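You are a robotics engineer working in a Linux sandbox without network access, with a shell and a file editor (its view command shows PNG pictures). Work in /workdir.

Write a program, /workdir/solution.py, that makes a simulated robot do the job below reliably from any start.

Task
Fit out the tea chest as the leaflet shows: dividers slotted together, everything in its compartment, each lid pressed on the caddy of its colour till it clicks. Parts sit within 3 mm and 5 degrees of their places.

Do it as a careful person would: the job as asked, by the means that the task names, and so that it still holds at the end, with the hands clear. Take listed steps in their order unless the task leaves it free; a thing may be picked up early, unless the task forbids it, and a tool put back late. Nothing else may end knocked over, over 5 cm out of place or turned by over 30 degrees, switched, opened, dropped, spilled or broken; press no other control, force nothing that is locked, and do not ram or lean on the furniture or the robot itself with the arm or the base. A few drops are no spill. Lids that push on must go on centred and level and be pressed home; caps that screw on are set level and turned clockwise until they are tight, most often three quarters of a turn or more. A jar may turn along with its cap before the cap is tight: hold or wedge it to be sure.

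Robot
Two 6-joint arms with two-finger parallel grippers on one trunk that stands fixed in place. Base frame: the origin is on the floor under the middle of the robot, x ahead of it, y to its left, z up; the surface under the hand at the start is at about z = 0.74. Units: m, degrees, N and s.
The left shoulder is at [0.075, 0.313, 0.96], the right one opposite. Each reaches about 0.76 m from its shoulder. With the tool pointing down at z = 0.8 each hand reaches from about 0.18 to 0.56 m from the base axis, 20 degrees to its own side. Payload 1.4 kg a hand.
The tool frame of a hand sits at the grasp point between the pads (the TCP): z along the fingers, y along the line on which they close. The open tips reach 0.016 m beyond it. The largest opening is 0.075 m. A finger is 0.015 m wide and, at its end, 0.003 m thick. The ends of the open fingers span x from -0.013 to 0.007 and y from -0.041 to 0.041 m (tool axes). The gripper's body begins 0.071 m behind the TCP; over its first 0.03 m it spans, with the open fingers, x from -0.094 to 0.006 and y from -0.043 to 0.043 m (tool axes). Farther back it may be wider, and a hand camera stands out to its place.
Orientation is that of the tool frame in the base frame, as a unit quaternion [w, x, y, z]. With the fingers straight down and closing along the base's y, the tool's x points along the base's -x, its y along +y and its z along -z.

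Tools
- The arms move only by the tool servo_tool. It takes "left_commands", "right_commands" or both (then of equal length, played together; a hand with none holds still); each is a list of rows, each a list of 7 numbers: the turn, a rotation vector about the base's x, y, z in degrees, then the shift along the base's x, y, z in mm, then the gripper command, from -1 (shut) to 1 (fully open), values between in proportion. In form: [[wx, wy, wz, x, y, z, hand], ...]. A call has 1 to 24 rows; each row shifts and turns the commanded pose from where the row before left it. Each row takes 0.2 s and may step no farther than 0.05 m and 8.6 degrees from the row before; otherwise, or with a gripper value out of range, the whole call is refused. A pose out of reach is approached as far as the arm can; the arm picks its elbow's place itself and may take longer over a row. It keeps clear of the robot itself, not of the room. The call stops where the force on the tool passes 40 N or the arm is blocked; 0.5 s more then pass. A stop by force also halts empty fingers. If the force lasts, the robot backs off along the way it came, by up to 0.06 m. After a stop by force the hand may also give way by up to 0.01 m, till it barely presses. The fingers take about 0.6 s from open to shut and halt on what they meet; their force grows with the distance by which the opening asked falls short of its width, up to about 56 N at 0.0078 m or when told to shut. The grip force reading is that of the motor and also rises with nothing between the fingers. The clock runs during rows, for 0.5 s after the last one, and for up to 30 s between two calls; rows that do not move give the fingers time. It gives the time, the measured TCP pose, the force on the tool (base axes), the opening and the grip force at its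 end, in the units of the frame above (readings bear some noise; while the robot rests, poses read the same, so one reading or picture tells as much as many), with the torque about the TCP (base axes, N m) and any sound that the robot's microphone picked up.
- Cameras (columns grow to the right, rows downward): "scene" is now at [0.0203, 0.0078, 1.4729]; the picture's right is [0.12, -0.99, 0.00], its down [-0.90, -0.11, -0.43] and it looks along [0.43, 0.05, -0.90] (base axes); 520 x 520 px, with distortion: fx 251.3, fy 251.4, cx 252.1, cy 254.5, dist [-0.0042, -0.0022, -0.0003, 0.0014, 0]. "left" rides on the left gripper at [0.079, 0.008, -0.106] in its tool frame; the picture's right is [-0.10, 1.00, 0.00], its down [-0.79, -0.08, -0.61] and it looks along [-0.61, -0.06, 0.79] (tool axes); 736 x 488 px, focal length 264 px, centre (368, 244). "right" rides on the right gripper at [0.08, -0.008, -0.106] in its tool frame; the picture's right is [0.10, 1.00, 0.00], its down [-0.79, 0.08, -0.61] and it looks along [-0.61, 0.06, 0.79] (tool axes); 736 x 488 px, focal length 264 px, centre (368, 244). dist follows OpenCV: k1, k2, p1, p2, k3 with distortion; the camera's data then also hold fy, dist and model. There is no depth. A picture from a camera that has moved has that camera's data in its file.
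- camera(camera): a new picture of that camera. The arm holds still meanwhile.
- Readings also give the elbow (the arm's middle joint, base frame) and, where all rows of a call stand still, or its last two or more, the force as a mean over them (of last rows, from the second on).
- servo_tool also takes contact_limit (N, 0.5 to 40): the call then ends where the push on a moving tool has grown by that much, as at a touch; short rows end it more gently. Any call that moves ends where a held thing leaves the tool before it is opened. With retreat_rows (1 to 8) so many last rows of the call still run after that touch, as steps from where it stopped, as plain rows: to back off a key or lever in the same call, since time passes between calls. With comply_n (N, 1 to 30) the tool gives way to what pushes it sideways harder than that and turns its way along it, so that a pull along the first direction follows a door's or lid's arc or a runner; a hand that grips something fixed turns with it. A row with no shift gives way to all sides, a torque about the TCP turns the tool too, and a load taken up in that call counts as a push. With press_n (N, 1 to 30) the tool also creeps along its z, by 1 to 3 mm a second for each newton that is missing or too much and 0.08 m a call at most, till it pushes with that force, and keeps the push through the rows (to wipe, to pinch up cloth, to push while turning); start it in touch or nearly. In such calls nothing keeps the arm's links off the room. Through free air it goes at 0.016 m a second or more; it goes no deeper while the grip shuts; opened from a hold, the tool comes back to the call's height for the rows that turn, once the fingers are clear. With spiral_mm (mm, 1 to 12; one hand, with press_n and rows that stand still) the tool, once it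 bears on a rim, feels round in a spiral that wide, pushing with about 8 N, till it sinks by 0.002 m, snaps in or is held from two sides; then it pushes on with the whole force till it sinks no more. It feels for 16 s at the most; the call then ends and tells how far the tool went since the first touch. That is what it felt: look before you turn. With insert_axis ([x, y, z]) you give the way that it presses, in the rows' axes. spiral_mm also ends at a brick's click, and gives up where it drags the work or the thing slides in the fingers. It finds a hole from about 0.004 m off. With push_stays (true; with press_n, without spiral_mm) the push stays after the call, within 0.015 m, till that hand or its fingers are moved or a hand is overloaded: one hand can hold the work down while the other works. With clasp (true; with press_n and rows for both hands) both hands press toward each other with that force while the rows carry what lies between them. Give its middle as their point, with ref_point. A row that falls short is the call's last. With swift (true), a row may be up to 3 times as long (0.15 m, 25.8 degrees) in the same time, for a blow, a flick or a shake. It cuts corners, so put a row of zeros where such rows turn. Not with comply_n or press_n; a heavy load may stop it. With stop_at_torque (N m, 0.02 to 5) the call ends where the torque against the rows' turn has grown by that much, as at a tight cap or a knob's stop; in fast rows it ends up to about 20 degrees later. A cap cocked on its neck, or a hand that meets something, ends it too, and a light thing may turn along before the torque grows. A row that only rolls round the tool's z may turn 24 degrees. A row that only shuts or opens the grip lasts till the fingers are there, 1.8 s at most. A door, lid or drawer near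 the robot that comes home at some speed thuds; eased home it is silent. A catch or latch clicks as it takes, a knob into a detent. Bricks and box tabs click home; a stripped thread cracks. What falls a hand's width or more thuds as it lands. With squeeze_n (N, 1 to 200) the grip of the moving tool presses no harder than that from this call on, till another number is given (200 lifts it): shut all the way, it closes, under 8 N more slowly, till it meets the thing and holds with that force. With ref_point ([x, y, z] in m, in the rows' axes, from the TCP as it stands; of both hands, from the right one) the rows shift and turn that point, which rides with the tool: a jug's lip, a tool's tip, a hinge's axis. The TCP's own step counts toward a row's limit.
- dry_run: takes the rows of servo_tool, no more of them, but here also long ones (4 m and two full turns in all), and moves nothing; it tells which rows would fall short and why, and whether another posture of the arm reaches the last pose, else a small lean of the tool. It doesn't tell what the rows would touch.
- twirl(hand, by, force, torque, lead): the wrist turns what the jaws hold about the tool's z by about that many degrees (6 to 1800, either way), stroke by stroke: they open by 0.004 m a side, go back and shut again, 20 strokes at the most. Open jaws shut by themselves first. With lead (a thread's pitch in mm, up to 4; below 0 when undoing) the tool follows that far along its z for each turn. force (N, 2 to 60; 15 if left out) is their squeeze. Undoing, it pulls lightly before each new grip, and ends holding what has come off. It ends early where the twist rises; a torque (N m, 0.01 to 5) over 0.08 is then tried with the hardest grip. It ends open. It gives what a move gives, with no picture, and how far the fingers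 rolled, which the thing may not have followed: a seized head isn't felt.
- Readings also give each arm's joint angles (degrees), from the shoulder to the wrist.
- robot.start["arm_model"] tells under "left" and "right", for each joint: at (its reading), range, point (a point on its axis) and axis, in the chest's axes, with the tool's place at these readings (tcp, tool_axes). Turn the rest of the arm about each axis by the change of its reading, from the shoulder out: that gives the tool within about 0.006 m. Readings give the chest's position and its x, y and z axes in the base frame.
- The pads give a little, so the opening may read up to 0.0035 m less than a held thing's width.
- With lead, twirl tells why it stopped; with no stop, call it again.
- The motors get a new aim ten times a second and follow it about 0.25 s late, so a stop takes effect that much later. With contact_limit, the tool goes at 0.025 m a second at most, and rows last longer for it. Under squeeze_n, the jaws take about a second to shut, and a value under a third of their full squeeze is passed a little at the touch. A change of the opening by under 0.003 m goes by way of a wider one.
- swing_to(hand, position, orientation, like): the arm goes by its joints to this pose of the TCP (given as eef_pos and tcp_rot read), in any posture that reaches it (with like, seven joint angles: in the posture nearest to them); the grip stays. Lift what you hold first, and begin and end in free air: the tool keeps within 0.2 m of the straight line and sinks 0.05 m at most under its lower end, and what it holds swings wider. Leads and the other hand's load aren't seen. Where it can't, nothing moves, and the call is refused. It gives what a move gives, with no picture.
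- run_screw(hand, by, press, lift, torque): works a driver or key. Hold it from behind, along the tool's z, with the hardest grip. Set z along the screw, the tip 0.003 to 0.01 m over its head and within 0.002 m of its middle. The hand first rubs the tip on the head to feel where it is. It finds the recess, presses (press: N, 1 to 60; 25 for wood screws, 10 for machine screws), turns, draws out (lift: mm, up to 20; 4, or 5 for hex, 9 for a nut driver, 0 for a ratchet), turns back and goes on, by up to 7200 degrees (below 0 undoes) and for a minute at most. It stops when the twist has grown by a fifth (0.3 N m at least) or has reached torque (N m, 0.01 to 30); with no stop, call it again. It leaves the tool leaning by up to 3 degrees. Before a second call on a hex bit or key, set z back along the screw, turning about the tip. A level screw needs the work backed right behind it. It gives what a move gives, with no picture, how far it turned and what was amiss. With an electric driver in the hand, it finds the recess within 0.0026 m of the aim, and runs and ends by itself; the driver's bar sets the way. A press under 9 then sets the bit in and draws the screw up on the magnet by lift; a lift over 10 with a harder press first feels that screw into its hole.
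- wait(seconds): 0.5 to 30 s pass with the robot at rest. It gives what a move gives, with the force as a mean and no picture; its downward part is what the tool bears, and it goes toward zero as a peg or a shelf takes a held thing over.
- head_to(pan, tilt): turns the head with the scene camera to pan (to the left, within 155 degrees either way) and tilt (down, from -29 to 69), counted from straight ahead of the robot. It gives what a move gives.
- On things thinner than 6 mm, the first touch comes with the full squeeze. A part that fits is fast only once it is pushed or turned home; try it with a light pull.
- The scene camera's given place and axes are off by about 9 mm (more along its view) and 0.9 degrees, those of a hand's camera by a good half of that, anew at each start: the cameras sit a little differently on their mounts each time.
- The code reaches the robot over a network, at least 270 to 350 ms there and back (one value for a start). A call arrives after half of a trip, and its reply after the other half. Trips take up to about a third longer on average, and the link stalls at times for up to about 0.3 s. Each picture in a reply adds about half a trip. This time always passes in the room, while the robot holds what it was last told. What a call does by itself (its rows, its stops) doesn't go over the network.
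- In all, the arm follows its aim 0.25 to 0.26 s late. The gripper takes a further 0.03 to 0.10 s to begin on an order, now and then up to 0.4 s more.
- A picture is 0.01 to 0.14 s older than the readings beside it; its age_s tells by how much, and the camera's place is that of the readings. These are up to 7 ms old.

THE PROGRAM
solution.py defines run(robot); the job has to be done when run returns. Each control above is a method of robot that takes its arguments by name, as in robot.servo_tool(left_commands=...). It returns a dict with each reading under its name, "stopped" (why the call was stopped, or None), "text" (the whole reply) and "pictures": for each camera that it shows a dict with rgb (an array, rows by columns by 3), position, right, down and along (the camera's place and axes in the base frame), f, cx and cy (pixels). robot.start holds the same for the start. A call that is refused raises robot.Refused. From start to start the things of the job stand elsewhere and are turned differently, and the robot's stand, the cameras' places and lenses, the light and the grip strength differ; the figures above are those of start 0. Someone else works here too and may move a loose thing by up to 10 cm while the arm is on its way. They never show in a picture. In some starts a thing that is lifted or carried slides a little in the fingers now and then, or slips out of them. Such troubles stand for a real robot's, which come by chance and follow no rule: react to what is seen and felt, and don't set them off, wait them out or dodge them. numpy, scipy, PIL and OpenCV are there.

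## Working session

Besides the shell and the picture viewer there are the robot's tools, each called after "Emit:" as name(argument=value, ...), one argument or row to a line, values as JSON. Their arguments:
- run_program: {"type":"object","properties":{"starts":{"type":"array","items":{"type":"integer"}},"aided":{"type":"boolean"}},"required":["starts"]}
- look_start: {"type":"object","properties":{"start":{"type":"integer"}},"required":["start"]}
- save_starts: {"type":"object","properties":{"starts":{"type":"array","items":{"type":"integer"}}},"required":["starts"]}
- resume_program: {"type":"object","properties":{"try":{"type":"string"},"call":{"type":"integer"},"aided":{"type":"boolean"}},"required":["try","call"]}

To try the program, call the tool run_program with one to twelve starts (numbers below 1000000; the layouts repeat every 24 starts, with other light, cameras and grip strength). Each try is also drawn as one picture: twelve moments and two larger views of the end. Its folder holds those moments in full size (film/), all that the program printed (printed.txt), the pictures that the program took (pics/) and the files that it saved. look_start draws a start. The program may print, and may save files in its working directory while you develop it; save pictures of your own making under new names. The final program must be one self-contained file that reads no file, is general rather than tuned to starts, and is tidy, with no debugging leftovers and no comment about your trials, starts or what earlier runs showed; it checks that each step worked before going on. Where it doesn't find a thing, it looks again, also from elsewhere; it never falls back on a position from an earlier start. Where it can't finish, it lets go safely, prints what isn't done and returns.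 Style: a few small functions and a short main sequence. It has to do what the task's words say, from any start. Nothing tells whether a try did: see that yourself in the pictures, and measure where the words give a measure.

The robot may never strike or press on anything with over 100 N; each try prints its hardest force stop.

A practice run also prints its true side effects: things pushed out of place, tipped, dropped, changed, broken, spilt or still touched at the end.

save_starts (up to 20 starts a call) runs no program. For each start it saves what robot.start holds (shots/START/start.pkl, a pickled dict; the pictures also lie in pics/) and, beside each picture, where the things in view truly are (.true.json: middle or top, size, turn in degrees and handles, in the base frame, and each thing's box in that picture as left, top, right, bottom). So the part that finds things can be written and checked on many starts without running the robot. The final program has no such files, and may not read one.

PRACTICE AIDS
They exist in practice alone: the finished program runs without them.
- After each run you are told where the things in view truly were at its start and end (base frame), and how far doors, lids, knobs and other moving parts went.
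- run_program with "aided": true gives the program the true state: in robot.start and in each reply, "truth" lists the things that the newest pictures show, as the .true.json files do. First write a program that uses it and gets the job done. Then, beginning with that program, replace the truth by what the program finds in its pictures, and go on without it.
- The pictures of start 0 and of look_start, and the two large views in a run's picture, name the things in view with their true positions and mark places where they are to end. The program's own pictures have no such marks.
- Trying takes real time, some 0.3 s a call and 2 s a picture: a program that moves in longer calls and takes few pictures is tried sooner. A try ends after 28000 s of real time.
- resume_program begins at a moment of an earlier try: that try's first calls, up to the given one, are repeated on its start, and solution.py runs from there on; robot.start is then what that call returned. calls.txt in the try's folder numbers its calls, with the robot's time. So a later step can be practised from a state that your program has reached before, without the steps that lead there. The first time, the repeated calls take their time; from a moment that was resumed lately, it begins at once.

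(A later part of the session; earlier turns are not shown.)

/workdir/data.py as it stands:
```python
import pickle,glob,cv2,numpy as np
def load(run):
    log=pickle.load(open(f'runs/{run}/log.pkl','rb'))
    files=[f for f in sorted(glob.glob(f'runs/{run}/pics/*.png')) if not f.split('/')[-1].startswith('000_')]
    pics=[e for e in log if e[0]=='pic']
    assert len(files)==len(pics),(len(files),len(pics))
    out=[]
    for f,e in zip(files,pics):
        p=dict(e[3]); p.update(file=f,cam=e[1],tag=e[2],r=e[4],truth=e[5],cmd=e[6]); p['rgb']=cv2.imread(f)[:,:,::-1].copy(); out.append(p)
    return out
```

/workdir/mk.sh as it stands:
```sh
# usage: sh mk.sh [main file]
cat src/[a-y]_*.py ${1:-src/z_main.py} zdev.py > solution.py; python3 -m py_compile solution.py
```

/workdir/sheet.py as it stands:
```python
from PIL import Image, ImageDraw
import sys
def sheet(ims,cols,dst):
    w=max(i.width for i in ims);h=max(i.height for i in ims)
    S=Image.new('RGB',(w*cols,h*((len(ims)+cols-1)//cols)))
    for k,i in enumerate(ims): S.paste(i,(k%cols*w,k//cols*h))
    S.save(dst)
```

```bash
cd /workdir; cat src/f_detect.py src/g_plan.py
```

```text
# ---------------------------------------------------------------- finding things

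def solids_of(things, but=()):
    return [solid for thing in things if thing.pose is not None and thing not in but
            for solid in thing.solids()]


def distances(points, solids):
    """About how far each point is from the nearest of the solids; below zero inside."""
    columns = np.ascontiguousarray(points.reshape(-1, 3).T)
    nearest = np.full(columns.shape[1], 1e3)
    for middle, half, is_round in solids:
        x, y, z = abs(middle[:3, :3].T @ (columns - middle[:3, 3:]))
        aside = np.sqrt(x * x + y * y) - half[X] if is_round else np.maximum(x - half[X], y - half[Y])
        nearest = np.minimum(nearest, np.maximum(aside, z - half[Z]))
    return nearest.reshape(points.shape[:-1])


def clearness(view, points):
    """How good a look the view has at each point."""
    rays = place_of(view.pose) - points
    return (view.shows(view.project(points)) * ramp(norm(rays), 750, 200) ** 2
            * ramp(unit(rays)[..., Z], .2, .6))


def likely_spots(views, thing, region):
    """The spots in the region where the views agree best on the thing's colour."""
    spots = np.stack(grid(*(np.linspace(low, high, int(min((high - low) / 5, 180))) for low, high in region),
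                          [TABLE + 4 + thing.size[Z] * .55]), -1)
    votes, weights = 0, .15
    for view in views:
        weight = clearness(view, spots)
        votes += weight * view.glimpse("curls" if thing.colour == "white" else thing.colour, spots)
        weights += weight
    votes, best = votes / weights, []
    while votes.max() > .05 and len(best) < 60:
        best.append(spots[np.argmax(votes)])
        votes[norm(spots - best[-1]) < 30] = 0
    return best


def rests(thing, toppled):
    """The attitudes in which a thing may rest, each with the height of its middle."""
    width, depth, height = thing.size
    if not toppled:
        headings = [0] if thing.round else np.arange(0, 90 if width == depth else 180, 30)
        return [(turn(Z, heading), height / 2) for heading in headings]
    lying = [(turn(Z, heading) @ turn(X, 90), depth / 2) for heading in np.arange(0, 360, 30)]
    return lying + [(turn(X, 180), height / 2)] * (thing.kind == "lid")


def fit_thing(view, thing, pose, slack, lean, solids, heading=None, height=4):
    """Fits a thing that may have shifted by the slack and leant by the angle from the pose."""
    pivot = shift(*place_of(thing.middle(pose))) @ turn(Z, heading_of(pose))
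    spread = (*np.broadcast_to(slack, 2), height, lean, lean, heading or lean)
    return Fit(view, thing.edges, pose, pivot, spread, solids)


def refit(view, thing, pose, slack, solids, height=4):
    """Fits a thing anew. It counts as upright unless a lean fits clearly better."""
    leaning = fit_thing(view, thing, pose, slack, 1 if "divider" in thing.kind else 4, solids, height=height)
    if lean_of(pose) > 45 or "divider" in thing.kind:
        return leaning
    top = place_of(pose @ shift(z=thing.size[Z] * .75))
    level = shift(*top) @ turn(Z, heading_of(pose)) @ shift(z=-thing.size[Z] * .75)
    upright = fit_thing(view, thing, level, slack, .4, solids, 4, height)
    return max(upright, leaning, key=lambda fit: fit.quality + .06 * (fit is upright))


def best_views(views, points, solids, count=3):
    merits = [np.mean(clearness(view, points) * ~hidden(place_of(view.pose), points, solids)) for view in views]
    return [views[k] for k in np.argsort(merits)[::-1][:count] if merits[k] > .04]


def overlaps(thing, pose, solids):
    return distances(place_of(thing.middle(pose)), solids) < min(thing.size) / 2


def examine(views, thing, spot, toppled, solids):
    """The pose near a spot that fits the thing best, and how well the clearest views agree."""
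    slack = (14 + max(thing.size[X] - 50, 0) / 3, 14)
    starts = [shift(*spot[:2], TABLE + 4 + height) @ attitude @ shift(z=-thing.size[Z] / 2)
              for attitude, height in rests(thing, toppled)]
    lean = 1 if "divider" in thing.kind else 6
    best = None, 0
    for view in best_views(views, spot + CIRCLE[::5] * max(thing.size) * .6, solids, 2):
        patch = view.patch(view.project(spot + CIRCLE * (max(thing.size) + 25)), 30)
        fits = [fit_thing(patch, thing, start, slack, lean, solids, 12) for start in starts]
        fits = [fit for fit in fits if not overlaps(thing, fit.pose, solids)]
        for fit in sorted(fits, key=lambda fit: -fit.quality * fit.shown ** .3)[:2]:
            if fit.quality < .3:
                continue
            checks = [refit(other, thing, fit.pose, (slack[X] - 11, 3), solids, 3)
                      for other in best_views(views, thing.corners(fit.pose), solids)]
            quality = np.average([check.quality for check in checks] + [0],
                                 weights=[check.shown for check in checks] + [.15])
            if quality > best[1]:
                best = max(checks, key=lambda check: check.quality * check.shown).pose, quality
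        if best[1] > .65:
            break
    return best


def detect(views, things, wanted, region):
    """Looks in the views for the wanted things, surest first; those it finds get their poses."""
    spots, results = {}, {}
    for least, toppled in itertools.product((.66, .54, .42), (False, True)):
        for thing in wanted:
            if thing.pose is not None or toppled and thing.size[Z] < 50 and thing.last_seen is None:
                continue
            solids = solids_of(things)
            if str(thing) not in spots:
                spots[str(thing)] = likely_spots(views, thing, region)
            free = [spot for spot in spots[str(thing)] if distances(spot, solids) > 12]
            for spot in free[:2 if least > .6 and toppled else 7]:
                key = str(thing), toppled, *spot
                if key not in results or results[key][1] and overlaps(thing, results[key][0], solids):
                    results[key] = examine(views, thing, spot, toppled, solids)
                    LOG('examine', thing, toppled, spot, results[key][1], '' if results[key][0] is None else untwist(thing.middle(results[key][0])))
                pose, quality = results[key]
                if quality > least and not overlaps(thing, pose, solids):
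                    thing.pose = pose
                    break


def table_bounds(views, chest):
    """The lowest and the highest corner of the room over the table, found by its pale top."""
    bounds = np.array([place_of(chest.pose)] * 2) + [[0, 0, 0], [0, 0, 1000]]
    for end, axis in itertools.product((0, 1), (X, Y)):
        out, aside = grid(np.arange(170, 800, 4), np.arange(-150, 151, 50) * (3 - 2 * axis))
        points = place_of(chest.pose) + np.outer(out * (2 * end - 1), np.eye(3)[axis]) + np.outer(aside, np.eye(3)[1 - axis])
        weights = np.array([clearness(view, points) for view in views])
        pale = np.sum(weights * [view.glimpse("white", points) for view in views], 0)
        excess = (2 * pale - weights.sum(0) - .01) / (weights.sum(0) + .01)
        bounds[end, axis] += (2 * end - 1) * (170 + 4 * np.argmax(np.cumsum(excess.reshape(-1, 7).sum(1))))
    return bounds


# ---------------------------------------------------------------- planning grips

PINCH = 8.
# For each kind: the height of the fingertips over its foot, and the grip's place along it.
GRIPS = {"long divider": (21, -112), "short divider": (21, -29), "carton": (42, 0),
         "caddy": (41, 0), "jar": (43, 0), "lid": (2.5, 0)}
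PICK_GAP, RELEASE_GAP = 18., 7.
RELAY_COST = 4.


def ways_to_hold(thing):
    """Tool poses in the thing's frame, and what speaks against each.

    A thing is held by its top, or by the very fingertips if it is far off, or by its side.
    """
    def by_top(tilts, pinch, height):
        attitudes = pointing(0, tilts) @ shift(z=-pinch)
        tips = apply(attitudes, finger_sections(0)[0, 0])[..., Z].min(1)
        return shift(x=GRIPS[thing.kind][1], z=height - tips) @ attitudes

    groups = [(by_top(np.arange(-40, 71, 5), PINCH, GRIPS[thing.kind][0]), 0)]
    if "divider" not in thing.kind:
        tilts = np.arange(48, 57) if thing.kind == "lid" else np.arange(58, 75, 2)
        groups += [(by_top(tilts, pinch, thing.size[Z] - 8), pinch - 8) for pinch in (13, 19, 25)]
    if "divider" not in thing.kind and lean_of(thing.pose) > 45:
        groups += [(shift(z=thing.size[Z] * .58) @ pointing(0, np.arange(-175, 180, 10)) @ shift(z=-PINCH - 3), 0)]
    return np.concatenate([ways for ways, _ in groups]), np.concatenate([[cost] * len(ways) for ways, cost in groups])


def spun(thing, pose):
    """The poses in which the thing looks the same; of a round one, the first has a level y."""
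    if not thing.round:
        return pose @ turn(Z, np.arange(0, 360, 90 if thing.size[X] == thing.size[Y] else 180))
    level = np.degrees(np.arctan2(pose[Z, Y], pose[Z, X]))
    return pose @ turn(Z, level + np.arange(0, 360, 10))


def grip_costs(bench, arm, thing, pose, ways):
    """For each way to hold the thing at the pose: the best tool pose, and how awkward it is.

    The cost is endless where the arm does not reach or the hand would touch something.
    """
    tools = spun(thing, pose) @ ways[:, None]
    points = hand_points(thing.size[Y] + bench.gap_at(pose))
    allowance = 5 * ramp(points[:, Z], -15, -70)
    low, high = bench.bounds + [[-1000, -150, 0], [0, 0, 0]]
    low[Z] = min(thing.bottom(pose), TABLE + 10)
    costs = np.full(tools.shape[:2], np.inf)
    joints, margins = arm.joints_for(tools)
    usable = (margins > 0) & (apply(tools, points[::5])[..., Z].min(-1) > low[Z])
    if usable.any():
        points = apply(tools[usable], points)
        near = [solid for solid in bench.solids(thing) if distances(place_of(pose), [solid]) < 200]
        x, y, z = np.moveaxis(points, -1, 0)
        room = np.minimum.reduce([high[X] - x, high[Y] - y, y - low[Y], 3 * (z - low[Z])])
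        room[z < CRUISE] = np.minimum(room[z < CRUISE], distances(points[z < CRUISE], near))
        room = (room - allowance).min(-1)
        costs[usable] = (np.where(room > 0, 8 * np.exp(-room / 2.5), np.inf) + 4 * np.exp(-margins[usable] / 6)
                         + ((180 - lean_of(tools[usable])) / 40) ** 2 + abs(joints[usable][:, 5]) / 300)
    return tools[np.arange(len(ways)), costs.argmin(1)], costs.min(1)


def stops_for(bench, thing):
    """Poses in which the thing may be put down on the free strip in front of the chest."""
    if "divider" in thing.kind:
        return []
    spots = apply(bench.chest.pose, np.transpose(grid((-175, -125), np.arange(-130, 131, 65), [20])))
    spots = spots[(distances(spots, bench.solids(thing)) > 45) & (spots[:, X] > bench.bounds[0, X] + 40)]
    places = [(spot, rest) for spot in spots for rest in rests(thing, False)]
    if lean_of(thing.pose) > 45:
        places += [(spot, rest) for spot in spots[1:4] for rest in rests(thing, True)[:12]]
    return [shift(*spot[:2], TABLE + height) @ attitude @ shift(z=-thing.size[Z] / 2)
            for spot, (attitude, height) in places]


class Plan:
    """How a thing best gets to its goal: at once, or by way of stops on the table."""

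    def __init__(self, bench, thing, goal):
        self.bench, self.thing = bench, thing
        self.ways, self.penalties = ways_to_hold(thing)
        self.poses = [goal] + stops_for(bench, thing)
        costs = np.array([[self.putting(arm, k, self.ways)[1] + self.penalties for arm in bench.arms]
                          for k in range(len(self.poses))])
        self.remaining = np.array([0] + [np.inf] * (len(costs) - 1))
        for _ in range(4):
            self.onward = (costs + self.remaining[:, None, None]).min(0)
            self.remaining[1:] = RELAY_COST + (costs[1:] + self.onward).min((1, 2))

    def putting(self, arm, k, ways):
        tools, costs = grip_costs(self.bench, arm, self.thing, self.poses[k], ways)
        if k == 0:
            costs = 2 * costs + 20 * ramp(180 - lean_of(tools), 30, 70)
        return tools, costs

    def taking(self, arm):
        """What it costs to begin with this arm, the way to hold the thing, and the tool pose."""
        tools, costs = grip_costs(self.bench, arm, self.thing, self.thing.pose, self.ways)
        costs += self.penalties + self.onward[self.bench.arms.index(arm)]
        return costs.min(), self.ways[costs.argmin()], tools[costs.argmin()]

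    def destination(self, arm):
        """Where the arm had best put the thing as it now holds it, and whether that is the goal."""
        options = [self.putting(arm, k, inv(arm.load[1])[None]) for k in range(len(self.poses))]
        costs = np.array([cost[0] for _, cost in options]) + np.minimum(self.remaining, 99)
        if np.isinf(costs.min()):
            raise Setback(f"the {arm.name} hand has no way to put the {self.thing} down")
        return options[costs.argmin()][0][0] @ arm.load[1], costs.argmin() == 0
```

```bash
cd /workdir; cat src/h_bench.py src/i_skills.py src/z_main.py zdev.py
```

```text
# ---------------------------------------------------------------- the bench

FLOOR, DEPTH, LID_SEAT = 7., 38., 48.
TEAS = ("green", "yellow", "red", "blue", "purple")
ROW = (112, 56, 0, -56, -112)
# The leaflet, in its order: what goes where in the chest.
LEAFLET = (
    [("long divider", "wood", shift(z=FLOOR) @ turn(Z, 90))]
    + [("short divider", "wood", shift(0, y, FLOOR)) for y in (-84, -28, 28, 84)]
    + [("caddy", tea, shift(28, y, FLOOR)) for tea, y in zip(TEAS, ROW)]
    + [("lid", tea, shift(28, y, FLOOR + LID_SEAT)) for tea, y in zip(TEAS, ROW)]
    + [("carton", "pink", shift(-28, 0, FLOOR))]
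    + [("jar", colour, shift(-28, y, FLOOR))
       for colour, y in (("amber", -112), ("white", -56), ("white", 56), ("amber", 112))])


class Slot:
    """A place in the chest, and the part that has been put there."""

    def __init__(self, kind, colour, place):
        self.kind, self.colour, self.place, self.part = kind, colour, place, None

    def __str__(self):
        return f"{self.colour} {self.kind} at y = {self.place[Y, 3]:.0f} mm"

    def filled(self):
        return self.part is not None and self.part.stowed

    def miss(self, chest):
        """How far the part is off its place, in mm; a degree counts as 0.6 mm."""
        off = inv(chest.pose @ self.place) @ self.part.pose
        heading = 0 if self.part.round else abs((heading_of(off) + 45) % 90 - 45)
        return max(norm(place_of(off)), .6 * lean_of(off), .6 * heading)


class Bench:
    """The arms, and what is known of the table: the chest, the parts, and their slots."""

    def __init__(self, robot):
        self.arms = [Arm(robot, "left", 1), Arm(robot, "right", -1)]
        self.slots = [Slot(*entry) for entry in LEAFLET]
        self.parts = [Thing(kind, colour) for kind, colour, _ in LEAFLET]
        self.robot, self.chest, self.bounds = robot, None, None

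    def get_to_know(self):
        """Calibrates the arms, and finds the chest, the table's edges and the parts."""
        for arm in self.arms:
            arm.park()
        self.chest = find_chest(self.robot)
        views = survey(self.arms, self.chest, table_spots(self.chest), calibrate(self.arms, self.chest))
        self.bounds = table_bounds(views, self.chest)
        detect(views, [self.chest] + self.parts, self.parts, self.region().T)
        LOG('bounds', self.bounds - place_of(self.chest.pose), 'missing', [str(part) for part in self.parts if part.pose is None])

    def region(self):
        """The part of the table where things may lie."""
        return np.minimum(self.bounds[:, :2] + [[15, 35], [-35, -35]], 860)

    def search(self, thing):
        """Looks for a thing around where it was last seen, or else all over the table."""
        spots, region = table_spots(self.chest), self.region()
        if thing.last_seen is not None and thing.searches % 2 == 0:
            spots = spots[norm((spots - thing.last_seen)[:, :2]) < 140]
            region = np.clip(thing.last_seen[:2] + [[-180], [180]], *region)
        thing.searches += 1
        for arm in self.arms:
            arm.set_grip(FULL_OPENING)
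            arm.park()
        detect(survey(self.arms, self.chest, spots), [self.chest] + self.parts, [thing], region.T)
        LOG('search', thing, None if thing.pose is None else untwist(thing.pose))
        if thing.pose is None:
            raise Setback(f"the {thing} is not to be seen")

    def other(self, arm):
        return self.arms[arm is self.arms[0]]

    def part(self, kind, colour):
        return next(part for part in self.parts if (part.kind, part.colour) == (kind, colour))

    def solids(self, *but):
        return solids_of([self.chest] + self.parts, but)

    def screens(self, view, *but):
        """All that may hide something from a hand's camera, the other hand included."""
        other = self.other(view.arm)
        return self.solids(*but) + hand_solids(other.tool, other.opening)

    def gap_at(self, pose):
        """By how much the fingers may open wider than a thing at the pose."""
        inside = (abs(place_of(inv(self.chest.pose) @ pose))[:2] < self.chest.size[:2] / 2).all()
        return RELEASE_GAP if inside else PICK_GAP

    def set_chest(self, pose):
        for part in self.parts:
            if part.stowed:
                part.pose = pose @ inv(self.chest.pose) @ part.pose
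        self.chest.pose = pose

    def dividers(self):
        return [part for part in self.parts if part.stowed and "divider" in part.kind]

    def chest_edges(self, eye):
        """The edges of the chest, and the far top edges of the dividers in it."""
        edges = self.chest.edges(eye)
        for part in self.dividers():
            seat = inv(self.chest.pose) @ part.pose
            away = -np.sign(apply(inv(seat), eye)[Y])
            ends = apply(seat, np.array([(x * part.size[X], 2 * away, DEPTH) for x in (-.47, .47)]))
            edges += line(*ends, seat[:3, Y] * away, part.colour)
        return edges

    def chest_in(self, view):
        """The chest's pose as the picture shows it."""
        start = shift(*self.chest.pose[:2, 3], TABLE) @ turn(Z, heading_of(self.chest.pose))
        screens = self.screens(view, self.chest, *self.dividers())
        for slack in (4, 15):
            fit = Fit(view, self.chest_edges, start, start, (slack, slack, 2.5, .4, .4, slack / 3), screens)
            LOG('  chest', view.arm.name, fit.offset, 'q', fit.quality, 'shown', fit.shown, norm(fit.spread.T))
            SHOW(view, fit, 'chest')
            if fit.quality > .55:
                return fit.pose
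        raise Setback("the chest is not where it was")

    def look_at_chest(self, arm):
        view = arm.look()
        self.set_chest(self.chest_in(view))
        return view

    def sight(self, view, thing, slack, height):
        """Takes a thing's pose from a picture."""
        fit = refit(view, thing, thing.pose, slack, self.screens(view, thing), height)
        LOG('  sight', thing, step_between(thing.pose, fit.pose), 'q', fit.support, fit.tint, 'shown', fit.shown, norm(fit.spread.T))
        SHOW(view, fit, str(thing))
        if not fit.found():
            raise thing.lose("is not where it was")
        thing.pose = fit.pose

    def measure(self, arm, watcher=None):
        """Takes from pictures where the chest is, and how the arm's load sits in its fingers."""
        views = [self.look_at_chest(arm)]
        if watcher:
            views.insert(0, watcher.look())
            views[0].pose = self.chest.pose @ inv(self.chest_in(views[0])) @ views[0].pose
        thing, pinch = arm.load[0], arm.tool @ shift(z=PINCH)
        for spread in ((3, .7, 3, .6, 4, .6), (8, 1, 8, 1, 12, 1)):
            seen = False
            for view in views:
                fit = Fit(view, thing.edges, thing.pose, pinch, spread, self.screens(view, thing))
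                LOG('  load', thing, 'by', view.arm.name, fit.offset, 'q', fit.support, fit.tint, 'shown', fit.shown, norm(fit.spread.T))
                SHOW(view, fit, 'load')
                if fit.found():
                    thing.pose, spread, seen = fit.pose, fit.spread, True
            if seen:
                arm.load = thing, inv(arm.tool) @ thing.pose
                TRUTH('held', self, thing)
                return views[-1]
        raise Setback(f"the {thing} is not to be seen in the fingers")


# ---------------------------------------------------------------- taking and placing

def take(bench, arm, plan):
    """Looks at the thing from above and from close by, and grips it."""
    thing = plan.thing
    bench.other(arm).park()
    arm.set_grip(FULL_OPENING)
    arm.travel(arm.raised(plan.taking(arm)[2], CRUISE))
    bench.sight(arm.look(), thing, 8, 4)
    cost, way, grasp = plan.taking(arm)
    LOG('take', thing, arm.name, cost, 'tilt', 180 - lean_of(grasp), 180 - lean_of(way), 'at', untwist(thing.pose))
    if np.isinf(cost):
        raise Setback(f"the {arm.name} hand cannot get at the {thing}")
    thing.pose = grasp @ inv(way)
    opening = thing.size[Y] + bench.gap_at(thing.pose)
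    tips = apply(grasp, finger_sections(opening)[:, 0].reshape(-1, 3))[:, Z].min()
    above = shift(z=2 * thing.middle()[Z, 3] - thing.bottom(thing.pose) + 9 - tips)
    arm.set_grip(opening)
    if norm(step_between(arm.tool, grasp)[3:]) > 15:
        arm.travel(above @ grasp)
    else:
        arm.slide(above @ grasp)
    bench.sight(arm.look(), thing, 3, 2)
    grasp = thing.pose @ way
    arm.settle(above @ grasp, bench.gap_at(thing.pose) / 7, 5)
    arm.slide(grasp, 8)
    arm.settle(grasp, 1.5, 3)
    arm.grip_now(0)
    LOG('gripped', thing, arm.opening, step_between(grasp, arm.tool))
    if abs(arm.opening - thing.size[Y] * .95) > 1 + thing.size[Y] * .1:
        arm.grip_now(opening)
        raise thing.lose("was missed")
    thing.stowed = False
    arm.load = thing, twist(untwist(inv(arm.tool) @ grasp) * [1, 0, 1, 0, 1, 0]) @ inv(way)


def let_go(bench, arm, stowed=False):
    """Opens the fingers as far as there is room, and draws the hand up."""
    thing, arm.load = arm.load[0], None
    thing.stowed = stowed
    arm.grip_now(thing.size[Y] + bench.gap_at(thing.pose))
    arm.move(arm.line(arm.aim, arm.raised(arm.tool, CRUISE), 10))


def put_down(bench, arm, pose):
    """Puts the load on the table."""
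    thing = arm.load[0]
    arm.travel(arm.holding(shift(z=10) @ pose))
    arm.lean(arm.holding(shift(z=-2.5) @ pose), pace=4)
    let_go(bench, arm)
    thing.pose = shift(*(place_of(thing.pose) - place_of(pose))[:2]) @ pose


class Placing:
    """An arm bringing its load to a seat, which is a pose in the chest."""

    def __init__(self, bench, arm, seat):
        self.bench, self.arm, self.seat, self.thing = bench, arm, seat, arm.load[0]

    def at(self, offset):
        """The tool pose at which the load is off its seat by the offset."""
        return self.arm.holding(self.bench.chest.pose @ self.seat @ offset)

    def over(self, height):
        return self.at(shift(z=height))

    def offset(self):
        return inv(self.bench.chest.pose @ self.seat) @ self.thing.pose

    def heights(self):
        """How high both ends of the load's foot are over the seat."""
        return apply(self.offset(), np.outer((-.5, .5), (self.thing.size[X], 0, 0)))[:, Z]

    def watcher(self):
        """Brings the other hand's camera to where it sees the load and the chest well."""
        watcher, holder = self.bench.other(self.arm), hand_solids(self.arm.tool, self.arm.opening)
        points = np.vstack([self.thing.corners(), self.bench.chest.corners()])
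        tools = vantages(watcher, self.bench.chest)
        eyes = place_of(tools @ watcher.mount)
        merits = 300 * in_sight(watcher, tools, points).mean(1) - norm(eyes - points.mean(0))
        merits -= 1e3 * (distances(apply(tools, hand_points(FULL_OPENING)[::2]), holder + self.thing.solids()).min(1) < 60)
        best = np.argsort(-merits)[:40]
        watcher.set_grip(FULL_OPENING)
        watcher.travel(tools[max(best, key=lambda k: merits[k] - 300 * hidden(eyes[k], points, holder).mean())])
        return watcher

    def slot_in(self):
        """Feels a divider's near end into its groove, then its far end, and pushes it down."""
        bench, arm, length = self.bench, self.arm, self.thing.size[X]

        def tipped(along, near, far, aside=0., sway=0.):
            return self.at(shift(along - length / 2, aside, DEPTH + near) @ turn(Z, np.degrees(sway / length))
                           @ turn(Y, np.degrees((near - far) / length)) @ shift(x=length / 2))

        watcher = self.watcher()
        for _ in range(4):
            arm.slide(tipped(1, 6, 17), 8)
            bench.measure(arm, watcher)
            LOG('hover', untwist(self.offset()), self.heights() - DEPTH)
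            arm.settle(tipped(1, 3, 14))
            arm.lean(*[tipped(1, near, near + 11, aside) for near, aside in ((0, 0), (-1.5, 1), (-3, -1), (-7, 0))],
                     tipped(-2.5, -7, 4), pace=2)
            arm.lean(*[tipped(-2, -7, far, 0, sway) for far, sway in ((1, 0), (-1, 2), (-3, -2), (-5, 2), (-8, 0))], pace=2)
            bench.measure(arm, watcher)
            LOG('entered', untwist(self.offset()), self.heights() - DEPTH)
            if self.heights().max() < DEPTH - 4:
                break
        else:
            raise Setback(f"the {self.thing} does not find its grooves")
        arm.lean(self.over(-3), pace=3)
        LOG('down', untwist(self.offset()), self.heights())
        let_go(bench, arm)
        self.thing.pose = bench.chest.pose @ self.seat
        view = bench.look_at_chest(watcher)
        self.thing.pose = bench.chest.pose @ self.seat
        fit = Fit(view, self.thing.edges, self.thing.pose, self.thing.middle(), (.5, .5, 4, .5, 3, .3),
                  bench.screens(view, self.thing))
        SHOW(view, fit, 'seated')
        self.thing.pose = fit.pose
        LOG('seated', untwist(self.offset()), self.heights(), fit.quality, fit.shown)
        if fit.quality < .4 or self.heights().max() > 2.5:
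            raise Setback(f"the {self.thing} has not gone home")
        self.thing.pose, self.thing.stowed = bench.chest.pose @ self.seat, True

    def lower_in(self):
        """Lowers a caddy, a jar or the carton into its compartment."""
        self.arm.slide(self.over(DEPTH + 7))
        self.bench.measure(self.arm)
        self.arm.settle(self.over(DEPTH + 4))
        self.arm.lean(self.over(DEPTH - 9), pace=4)
        if self.heights().mean() > DEPTH - 4:
            raise Setback(f"the {self.thing} has caught on an edge")
        self.arm.slide(self.over(3), 8)

    def press_on(self, view):
        """Sets a lid on its caddy, and presses it till it clicks."""
        bench, arm, caddy = self.bench, self.arm, self.bench.part("caddy", self.thing.colour)

        def on_caddy(height):
            return self.at(shift(*place_of(inv(bench.chest.pose @ self.seat) @ caddy.pose)[:2], height))

        bench.sight(view, caddy, 2, .5)
        arm.slide(on_caddy(19))
        bench.measure(arm)
        arm.settle(on_caddy(15), .4)
        TRUTH('over', bench, self.thing)
        arm.clicked = False
        arm.lean(on_caddy(1), pace=2)
        LOG('on caddy', untwist(self.offset()))
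        TRUTH('on', bench, self.thing)
        for force in (6, 12, 18, 24, 30):
            if not arm.clicked:
                arm.press(force)
                LOG('pressed', untwist(self.offset()))
                TRUTH('pressed', bench, self.thing)
        arm.lean(on_caddy(1), pace=2)
        if not arm.clicked:
            raise Setback(f"the {self.thing} does not click")

    def set_down(self):
        """Centres the load on its seat, lets it go, and looks where it has come to rest."""
        bench, thing = self.bench, self.thing
        bench.look_at_chest(self.arm)
        self.arm.settle(self.over(1.5), .4)
        LOG('release', untwist(self.offset()))
        rest = shift(*self.offset()[:2, 3])
        let_go(bench, self.arm, stowed=True)
        thing.pose = bench.chest.pose @ self.seat @ rest
        check(bench, bench.look_at_chest(self.arm), thing)


def check(bench, view, thing):
    """Takes from a picture where a part stands in the chest; a lid has its caddy with it."""
    bench.sight(view, thing, 2.5, .5)
    if thing.kind == "lid":
        bench.part("caddy", thing.colour).pose = thing.pose @ shift(z=-LID_SEAT)
    TRUTH('stowed', bench, thing)


# ---------------------------------------------------------------- the job

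TOLERANCE = 2.


def choose(bench, slot):
    """The arm and the plan that fill the slot most easily."""
    parts = [part for part in bench.parts if (part.kind, part.colour) == (slot.kind, slot.colour)]
    parts = [slot.part] if slot.filled() else [part for part in parts if not part.stowed]
    if all(part.pose is None for part in parts):
        bench.search(max(parts, key=lambda part: part.last_seen is not None))
    plans = [Plan(bench, part, bench.chest.pose @ slot.place) for part in parts if part.pose is not None]
    options = [(plan.taking(arm)[0], arm, plan) for plan in plans for arm in bench.arms]
    cost, arm, plan = min(options, key=lambda option: option[0])
    LOG('PLAN', slot, arm.name, cost)
    if np.isinf(cost):
        raise plan.thing.lose("is out of reach")
    return arm, plan


def advance(bench, slot):
    """Brings the slot's part one step on: to a stop on the table, into the chest, or to rights."""
    arm, amending = next((arm for arm in bench.arms if arm.load), None), slot.filled()
    if arm:
        plan = Plan(bench, arm.load[0], bench.chest.pose @ slot.place)
    else:
        arm, plan = choose(bench, slot)
        take(bench, arm, plan)
    pose, final = plan.destination(arm)
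    if final and not amending:
        arm.travel(arm.raised(arm.holding(pose), CRUISE))
        view = bench.measure(arm)
        plan.poses[0] = bench.chest.pose @ slot.place
        pose, final = plan.destination(arm)
    LOG('destination', final, untwist(pose), 'tilt', 180 - lean_of(arm.holding(pose)))
    if not final:
        return put_down(bench, arm, pose)
    slot.part = plan.thing
    placing = Placing(bench, arm, slot.place @ turn(Z, heading_of(inv(plan.poses[0]) @ pose)))
    if "divider" in slot.kind:
        return placing.slot_in()
    if not amending:
        placing.press_on(view) if slot.kind == "lid" else placing.lower_in()
    placing.set_down()


def fill(bench, slot):
    """Works on a slot till its part sits well. Tells whether it does."""
    for _ in range(10):
        if slot.filled() and slot.miss(bench.chest) < TOLERANCE + 3 * (slot.kind == "caddy"):
            LOG('DONE', slot, slot.miss(bench.chest))
            return True
        try:
            advance(bench, slot)
        except Setback as setback:
            LOG('SETBACK', setback)
            print(f"Trying again: {setback}.")
    return False


def run(robot):
    bench = Bench(robot)
    bench.get_to_know()
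    for slot in MODE(bench.slots):
        if not fill(bench, slot):
            print(f"Not done: {slot}")
            break
    for arm in bench.arms:
        arm.park()


import pickle, time, traceback
_out = open('out.txt', 'w'); _clock = [0, 0, 0]; _last = [None, None]
np.set_printoptions(precision=2, suppress=True, linewidth=200)
def LOG(*a):
    print('[%d p%d t%d]' % tuple(_clock), *['%.2f' % x if isinstance(x, float) else x for x in a], file=_out, flush=True)
class Recorder:
    def __init__(s, robot):
        s._r = robot; s.start = robot.start; s.Refused = robot.Refused; s.f = open('log.pkl', 'wb'); s.put('start', {}, robot.start)
    def put(s, name, kw, r):
        r = dict(r)
        if r.get('pictures'): r['pictures'] = {c: {k: v for k, v in p.items() if k != 'rgb' or name == 'start'} for c, p in r['pictures'].items()}
        pickle.dump((name, kw, r), s.f); s.f.flush()
    def __getattr__(s, name):
        def call(**kw):
            r = getattr(s._r, name)(**kw); _last[0] = r; _clock[0] += 1; _clock[1] += name == 'camera'; _clock[2] = r.get('clock', _clock[2]); s.put(name, kw, r)
            if name != 'camera':
                extra = [l for l in r['text'].split('\n') if not l.startswith(('clock', 'left_', 'right_', 'chest ', 'head ', 'left joints', 'right joints', 'stops so far'))]
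                if extra: LOG('TEXT', *extra)
            return r
        return call
_run = run
def run(robot):
    t, c = time.time(), time.process_time(); _last[1] = robot.start
    try: _run(Recorder(robot))
    except Exception: LOG(traceback.format_exc()); print(traceback.format_exc()[-300:])
    LOG('real', time.time() - t, 'cpu', time.process_time() - c)
_shown = [None, 0]
def SHOW(view, fit, text):
    if _shown[0] is not view: _shown[:] = [view, 0, view.rgb[:, :, ::-1].copy()]
    im = _shown[2]; _shown[1] += 1
    if hasattr(fit, 'debug'):
        px, n, fo, w, sh, miss = fit.debug
        for u, ww, s, m in zip(px + view.centre, w, sh, miss):
            if s: cv2.circle(im, tuple(np.round(u * 8).astype(int).tolist()), 5, (0, 255, 0) if ww > 0 and abs(m) < .8 else (255, 0, 255), -1, cv2.LINE_AA, 3)
    cv2.putText(im, 'p%d %s q%.2f' % (_clock[1], text, fit.quality), (3, 15 * _shown[1]), 0, .5, (0, 255, 255))
    cv2.imwrite('f%03d.jpg' % _clock[1], im)

def TRUTH(tag, bench, thing):
    rel = untwist(inv(bench.chest.pose) @ thing.pose)
    T = [t for t in (_last[0].get('truth') or []) if t['name'].startswith({'amber': 'honey', 'white': 'creamer', 'wood': 'long'}.get(thing.colour, thing.colour)) or t['name'] == 'long divider']
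    LOG('TRUTH', tag, thing, rel, [(t['name'], t['centre'], t['yaw'], t['tilt']) for t in T])
def MODE(slots):
    import os
    LOG('cwd', os.getcwd())
    n = [k for k in range(24) if pickle.load(open(f'/workdir/shots/{k}/start.pkl', 'rb'))['left_eef_pos'] == _last[1]['left_eef_pos']]
    LOG('start', n)
    return slots[5:8] + slots[10:13] + slots[15:] if n and n[0] in (0, 1, 8, 13) else slots
```

```bash
cd /workdir; sh mk.sh; timeout 300 python3 mock2.py 0 2 | tail -20
```

```text
Traceback (most recent call last):
  File "/workdir/mock2.py", line 44, in <module>
    for k in sys.argv[1:]: go(int(k))
                           ~~^^^^^^^^
  File "/workdir/mock2.py", line 37, in go
    try: ok=dev.fill(b,s)
            ~~~~~~~~^^^^^
  File "<string>", line 56, in fill
  File "<string>", line 30, in advance
  File "/workdir/mock2.py", line 27, in take
    cur[0]=plan.thing; _take(bench,arm,plan); ev.append('%s%d'%(arm.name[0],180-lean_of(arm.tool)))
                       ~~~~~^^^^^^^^^^^^^^^^
  File "<string>", line 1425, in take
  File "<string>", line 1391, in sight
AttributeError: 'FakeFit' object has no attribute 'found'
```

```bash
cd /workdir; cat mock2.py dev.py; cat sh.py
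```

```text
from mock import *
import dev
exec(open('src/z_main.py').read(),dev.__dict__)
L=pickle.load(open('layouts.pkl','rb')); start=readlog('010_start0')[0][2]
def layout(k):
    T={(t['name'],tuple(np.round(t['centre'],2))):t for t in L[k]}
    for f in glob.glob(f'shots/{k}/pics/*.true.json'):
        j=json.load(open(f)); j=j if isinstance(j,list) else [v for v in j.values() if isinstance(v,list) and v and isinstance(v[0],dict)][0]
        for t in j:
            if not any(n==t['name'] and norm(np.array(c)-t['centre'])<.02 for n,c in T): T[t['name'],tuple(np.round(t['centre'],2))]=t
    out=[]
    for t in T.values():
        th=thing_of(t)
        if not th: continue
        if th.kind=='lid': th.pose=shift(*th.pose[:2,3],t['foot_top_z'][0]*1000+(4 if t['tilt'] else 0))
        if t['tilt']>60: th.pose=th.middle()@turn(X,90)@shift(z=-th.size[2]/2)
        out.append(th)
    return out
def go(k):
    R=Mock(start); dev.Fit=FakeFit; dev.FRICTION[:]=0; dev.SOFTNESS[:]=0; b=dev.Bench(R); b.parts=layout(k)
    ld=b.part('long divider','wood'); b.chest=Thing('chest','brown',shift(ld.pose[0,3]+25.5,ld.pose[1,3]-213,740)); c=place_of(b.chest.pose)
    b.bounds=c+np.array([[-232,-600,0],[485,600,1000]])
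    for a in b.arms: a.white=np.ones(3)
    ev=[]; cur=[None]
    R.width=lambda n:cur[0].size[1]-1
    def take(bench,arm,plan):
        cur[0]=plan.thing; _take(bench,arm,plan); ev.append('%s%d'%(arm.name[0],180-lean_of(arm.tool)))
    def let_go(bench,arm,stowed=False):
        ev.append('>%d '%(180-lean_of(arm.tool))); _let(bench,arm,stowed)
    _take,_let,_press=dev.take,dev.let_go,dev.Arm.press; dev.take,dev.let_go=take,let_go
    dev.Arm.press=lambda s,f:setattr(s,'clicked',True)
    def search(th): raise KeyError
    b.search=search; t=time.process_time(); out=[]
    for a in b.arms: a.park()
    for s in b.slots:
        ev.clear()
        try: ok=dev.fill(b,s)
        except (KeyError,ValueError): ok=None
        if ok is None and not any((p.kind,p.colour)==(s.kind,s.colour) and not p.stowed for p in b.parts): continue
        out.append(('' if ok else '**')+s.colour[:2]+s.kind[:2]+':'+''.join(ev).strip().replace(' ',','))
    print(k,c[:2].round(),' '.join(out),'calls',R.calls,'pics',R.pics,'rows',R.rows,'cpu %d'%(time.process_time()-t),flush=True)
    dev.take,dev.let_go,dev.Arm.press=_take,_let,_press
VERB[0]=int(os.environ.get('V',0))
for k in sys.argv[1:]: go(int(k))
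import glob,pickle,sys,time,json,os
def LOG(*a): print(*["%.2f"%x if isinstance(x,float) else x for x in a]) if VERB[0] else 0
VERB=[1]
def SHOW(*a): pass
def TRUTH(*a): pass
def MODE(s): return s
exec(''.join(open(f).read() for f in sorted(glob.glob('/workdir/src/[a-y]_*.py'))))
from data import load
from sheet import sheet, Image
np.set_printoptions(precision=2,suppress=True,linewidth=170)
NOM={'left':twist([79,8,-106,-28.46,-31.35,91.75]),'right':twist([80,-8,-106,-30.63,-27.68,81.06])}
def campose(p):
    T=shift(*np.array(p['position'])*1000); T[:3,:3]=Rotation.from_matrix(np.c_[p['right'],p['down'],p['along']]).as_matrix(); return T
def whiteof(rgb):
    a=rgb[::4,::4].reshape(-1,3).astype(float); l=a.sum(1); return np.median(a[l>np.percentile(l,80)],0)
def draw(view,fits,box=None,sc=1,text=''):
    im=np.clip(255*np.clip(view.rgb/view.white*.8,0,1)**.75,0,255).astype('u1'); im[view.covered>0]=im[view.covered>0]*.8+[0,0,50]
    if box is None: box=(0,0,im.shape[1],im.shape[0])
    if isinstance(box,int):
        c=np.median(fits[0].debug[0]+view.centre,0).astype(int); c=np.clip(c,box,[im.shape[1]-box,im.shape[0]-box]); box=(c[0]-box,c[1]-box,c[0]+box,c[1]+box)
    im=cv2.resize(im[box[1]:box[3],box[0]:box[2]],None,fx=sc,fy=sc,interpolation=cv2.INTER_CUBIC)
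    for f in fits:
        if not hasattr(f,'debug'): continue
        px,n,fo,w,sh,miss=f.debug; px=px+view.centre
        for u,ww,s,m in zip(px,w,sh,miss):
            if s: cv2.circle(im,tuple(np.round(((u+.5-box[:2])*sc-.5)*8).astype(int).tolist()),8 if sc>1 else 5,(0,255,0) if ww>0 and abs(m)<.8 else (255,0,255),-1,cv2.LINE_AA,3)
    cv2.putText(im,text,(3,12),0,.4,(0,255,255))
    return Image.fromarray(im)
def readlog(run):
    out=[]; f=open(f'/workdir/runs/{run}/log.pkl','rb')
    try:
        while True: out.append(pickle.load(f))
    except Exception: pass
    files=[x for x in sorted(glob.glob(f'/workdir/runs/{run}/pics/*.png'),key=lambda x:int(x.split('/')[-1].split('_')[0])) if not x.split('/')[-1].startswith('000_')]
    k=0
    for e in out:
        if e[0]=='camera' and k<len(files): e[2]['file']=files[k]; k+=1
    return out
class End(BaseException): pass
class Replay:
    """gives the recorded replies in order"""
    class Refused(Exception): pass
    def __init__(s,run,stop=None): s.log=readlog(run); s.start=s.log[0][2]; s.i=0; s.stop=stop or len(s.log)-1; s.truth={}
    def __getattr__(s,name):
        def call(**kw):
            if s.i>=s.stop: raise End()
            if name!=s.log[s.i+1][0]:
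                if name=='camera':
                    while s.log[s.i+1][0]!='camera': s.i+=1
                else: return s.last
            s.i+=1; n,k,r=s.log[s.i]
            if n=='camera':
                c=k['camera']; r=dict(r); r['pictures']={c:dict(r['pictures'][c],rgb=cv2.imread(r['file'])[:,:,::-1].copy())}
            else: s.last=r
            return r
        return call
def truths(run):
    T={}
    for n,k,r in readlog(run):
        for t in r.get('truth') or []: T[t['name'],tuple(np.round(t['centre'],2))]=t
    return list(T.values())
def thing_of(t):
    n=t['name']; w=n.split()
    th=Thing('lid',w[0]) if 'lid' in n else Thing('caddy',w[0]) if 'caddy' in n else Thing('jar','amber' if 'honey' in n else 'white') if 'jar' in n else Thing('carton','pink') if 'carton' in n else Thing(n,'wood') if 'divider' in n else None
    if th: th.pose=shift(*np.multiply(t['centre'],1000))@turn(Z,t['yaw'])@shift(z=-th.size[2]/2); th.tilt=t['tilt']
    return th
def surveyed(run):
    Arm.move=lambda s,p:s.rebase()
    r=Replay(run); arms=[Arm(r,'left',1),Arm(r,'right',-1)]
    for a in arms: a.park()
    chest=find_chest(r); views=calibrate(arms,chest)
    while len(views)<24:
        try: 
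            nxt=[e for e in r.log[r.i+1:] if e[0]=='camera' and e[1]['camera']!='scene'][0]
        except IndexError: break
        a=arms[nxt[1]['camera']=='right']; views.append(a.look())
    return r,arms,chest,views
import sys
from sheet import *
# sh.py run cols scale n n n  (f-pictures; n may be n:x0,y0,x1,y1)
run,cols,sc=sys.argv[1],int(sys.argv[2]),float(sys.argv[3]); ims=[]
import glob,os
for a in sys.argv[4:]:
    if '/' in a: run,a=a.split('/')
    n,_,box=a.partition(':'); f=f'runs/{run}/f{int(n):03d}.jpg'
    if not os.path.exists(f): f=[x for x in sorted(glob.glob(f'runs/{run}/pics/*.png'),key=lambda x:int(x.split('/')[-1].split('_')[0])) if '/000_' not in x][int(n)-1]
    im=Image.open(f).convert('RGB')
    if box: im=im.crop(tuple(map(int,box.split(','))))
    ims.append(im.resize((int(im.width*sc),int(im.height*sc)),Image.BICUBIC))
sheet(ims,cols,'v/a.png')
```

```bash
cd /workdir; cat mock.py | head -60; echo "FakeFit.found=lambda s:True" >> mock.py; timeout 300 python3 mock2.py 0 2 | tail -20
```

```text
from dev import *
class Mock:
    """ideal arms; blank pictures"""
    class Refused(Exception): pass
    def __init__(s,start,last=None):
        s.start=start; s.r={k:v for k,v in (last or start).items() if k!='pictures'}; s.r['stopped']=None; s.r['text']=''; s.calls=s.pics=s.rows=0; s.width=lambda name:4
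        s.mount={n:inv(s.pose(n,start))@camera_pose(start['pictures'][n]) for n in('left','right')}
    def pose(s,n,r=None):
        r=r or s.r; w,x,y,z=r[n+'_tcp_rot']; p=shift(*np.multiply(r[n+'_eef_pos'],1000)); p[:3,:3]=Rotation.from_quat([x,y,z,w]).as_matrix(); return p
    def servo_tool(s,**kw):
        s.calls+=1
        for n in('left','right'):
            rows=kw.get(n+'_commands')
            if rows is None: continue
            assert 1<=len(rows)<=24; p=s.pose(n); s.rows+=len(rows)
            for r in rows:
                r=np.array(r); assert norm(r[:3])<=8.6 and norm(r[3:6])<=50 and abs(r[6])<=1,r
                p=stepped(p,np.r_[r[3:6],r[:3]])
            x,y,z,w=Rotation.from_matrix(p[:3,:3]).as_quat(); s.r=dict(s.r); s.r[n+'_tcp_rot']=[w,x,y,z]; s.r[n+'_eef_pos']=list(place_of(p)/1000); s.r[n+'_grip_width']=((r[6]+1)*37.5 or s.width(n))/1000
        return s.r
    def camera(s,camera):
        s.pics+=1; p=dict(s.start['pictures'][camera])
        if camera!='scene': T=s.pose(camera)@s.mount[camera]; p.update(position=place_of(T)/1000,right=T[:3,0],down=T[:3,1],along=T[:3,2])
        return dict(s.r,pictures={camera:p})
class FakeFit:
    def __init__(s,view,edges_of,start,pivot,spread,solids=()):
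        Outline(view,edges_of,start,solids); s.pose=start; s.offset=np.zeros(6); s.spread=np.full(6,.1); s.shown=s.support=s.tint=s.quality=1.
class Switch:
    def __init__(s,run): s.r=Replay(run); s.start=s.r.start; s.Refused=s.r.Refused
    def __getattr__(s,name):
        def call(**kw):
            import dev
            try: return getattr(s.r,name)(**kw)
            except End: s.r=Mock(s.start,s.r.last); dev.Fit=FakeFit; dev.FRICTION[:]=0; print('== mock'); return getattr(s.r,name)(**kw)
        return call
if __name__=='__main__':
    import dev; exec(open(sys.argv[1]).read(),dev.__dict__); dev.run(Switch(sys.argv[2]))
0 [514.  33.] wolo:l4>4 wosh:l24>24 wosh:l14>14 wosh:l9>9 wosh:l4>4 grca:r24>24,l14>14 yeca:r4>4,l14>14 reca:r29>29 blca:r64>64,r24>24 puca:r19>19 grli:r0>0,l14>14 pica:l9>9 amja:l24>24 whja:l19>19 whja:l44>44,l19>19 amja:l54>54,l4>4 calls 254 pics 118 rows 1899 cpu 53
2 [ 514. -117.] wolo:r9>9 wosh:r19>19 wosh:r34>34 wosh:l29>29 wosh:l19>19 grca:r71>71,r24>24 yeca:r19>19 reca:r34>34 blca:r19>19 puca:r44>44,r9>9 grli:r24>24 pica:l9>9,r4>4 amja:l4>4,r4>4 whja:l5>5,r19>19 whja:l24>24 amja:l44>44,r14>14 calls 254 pics 118 rows 1971 cpu 41
```

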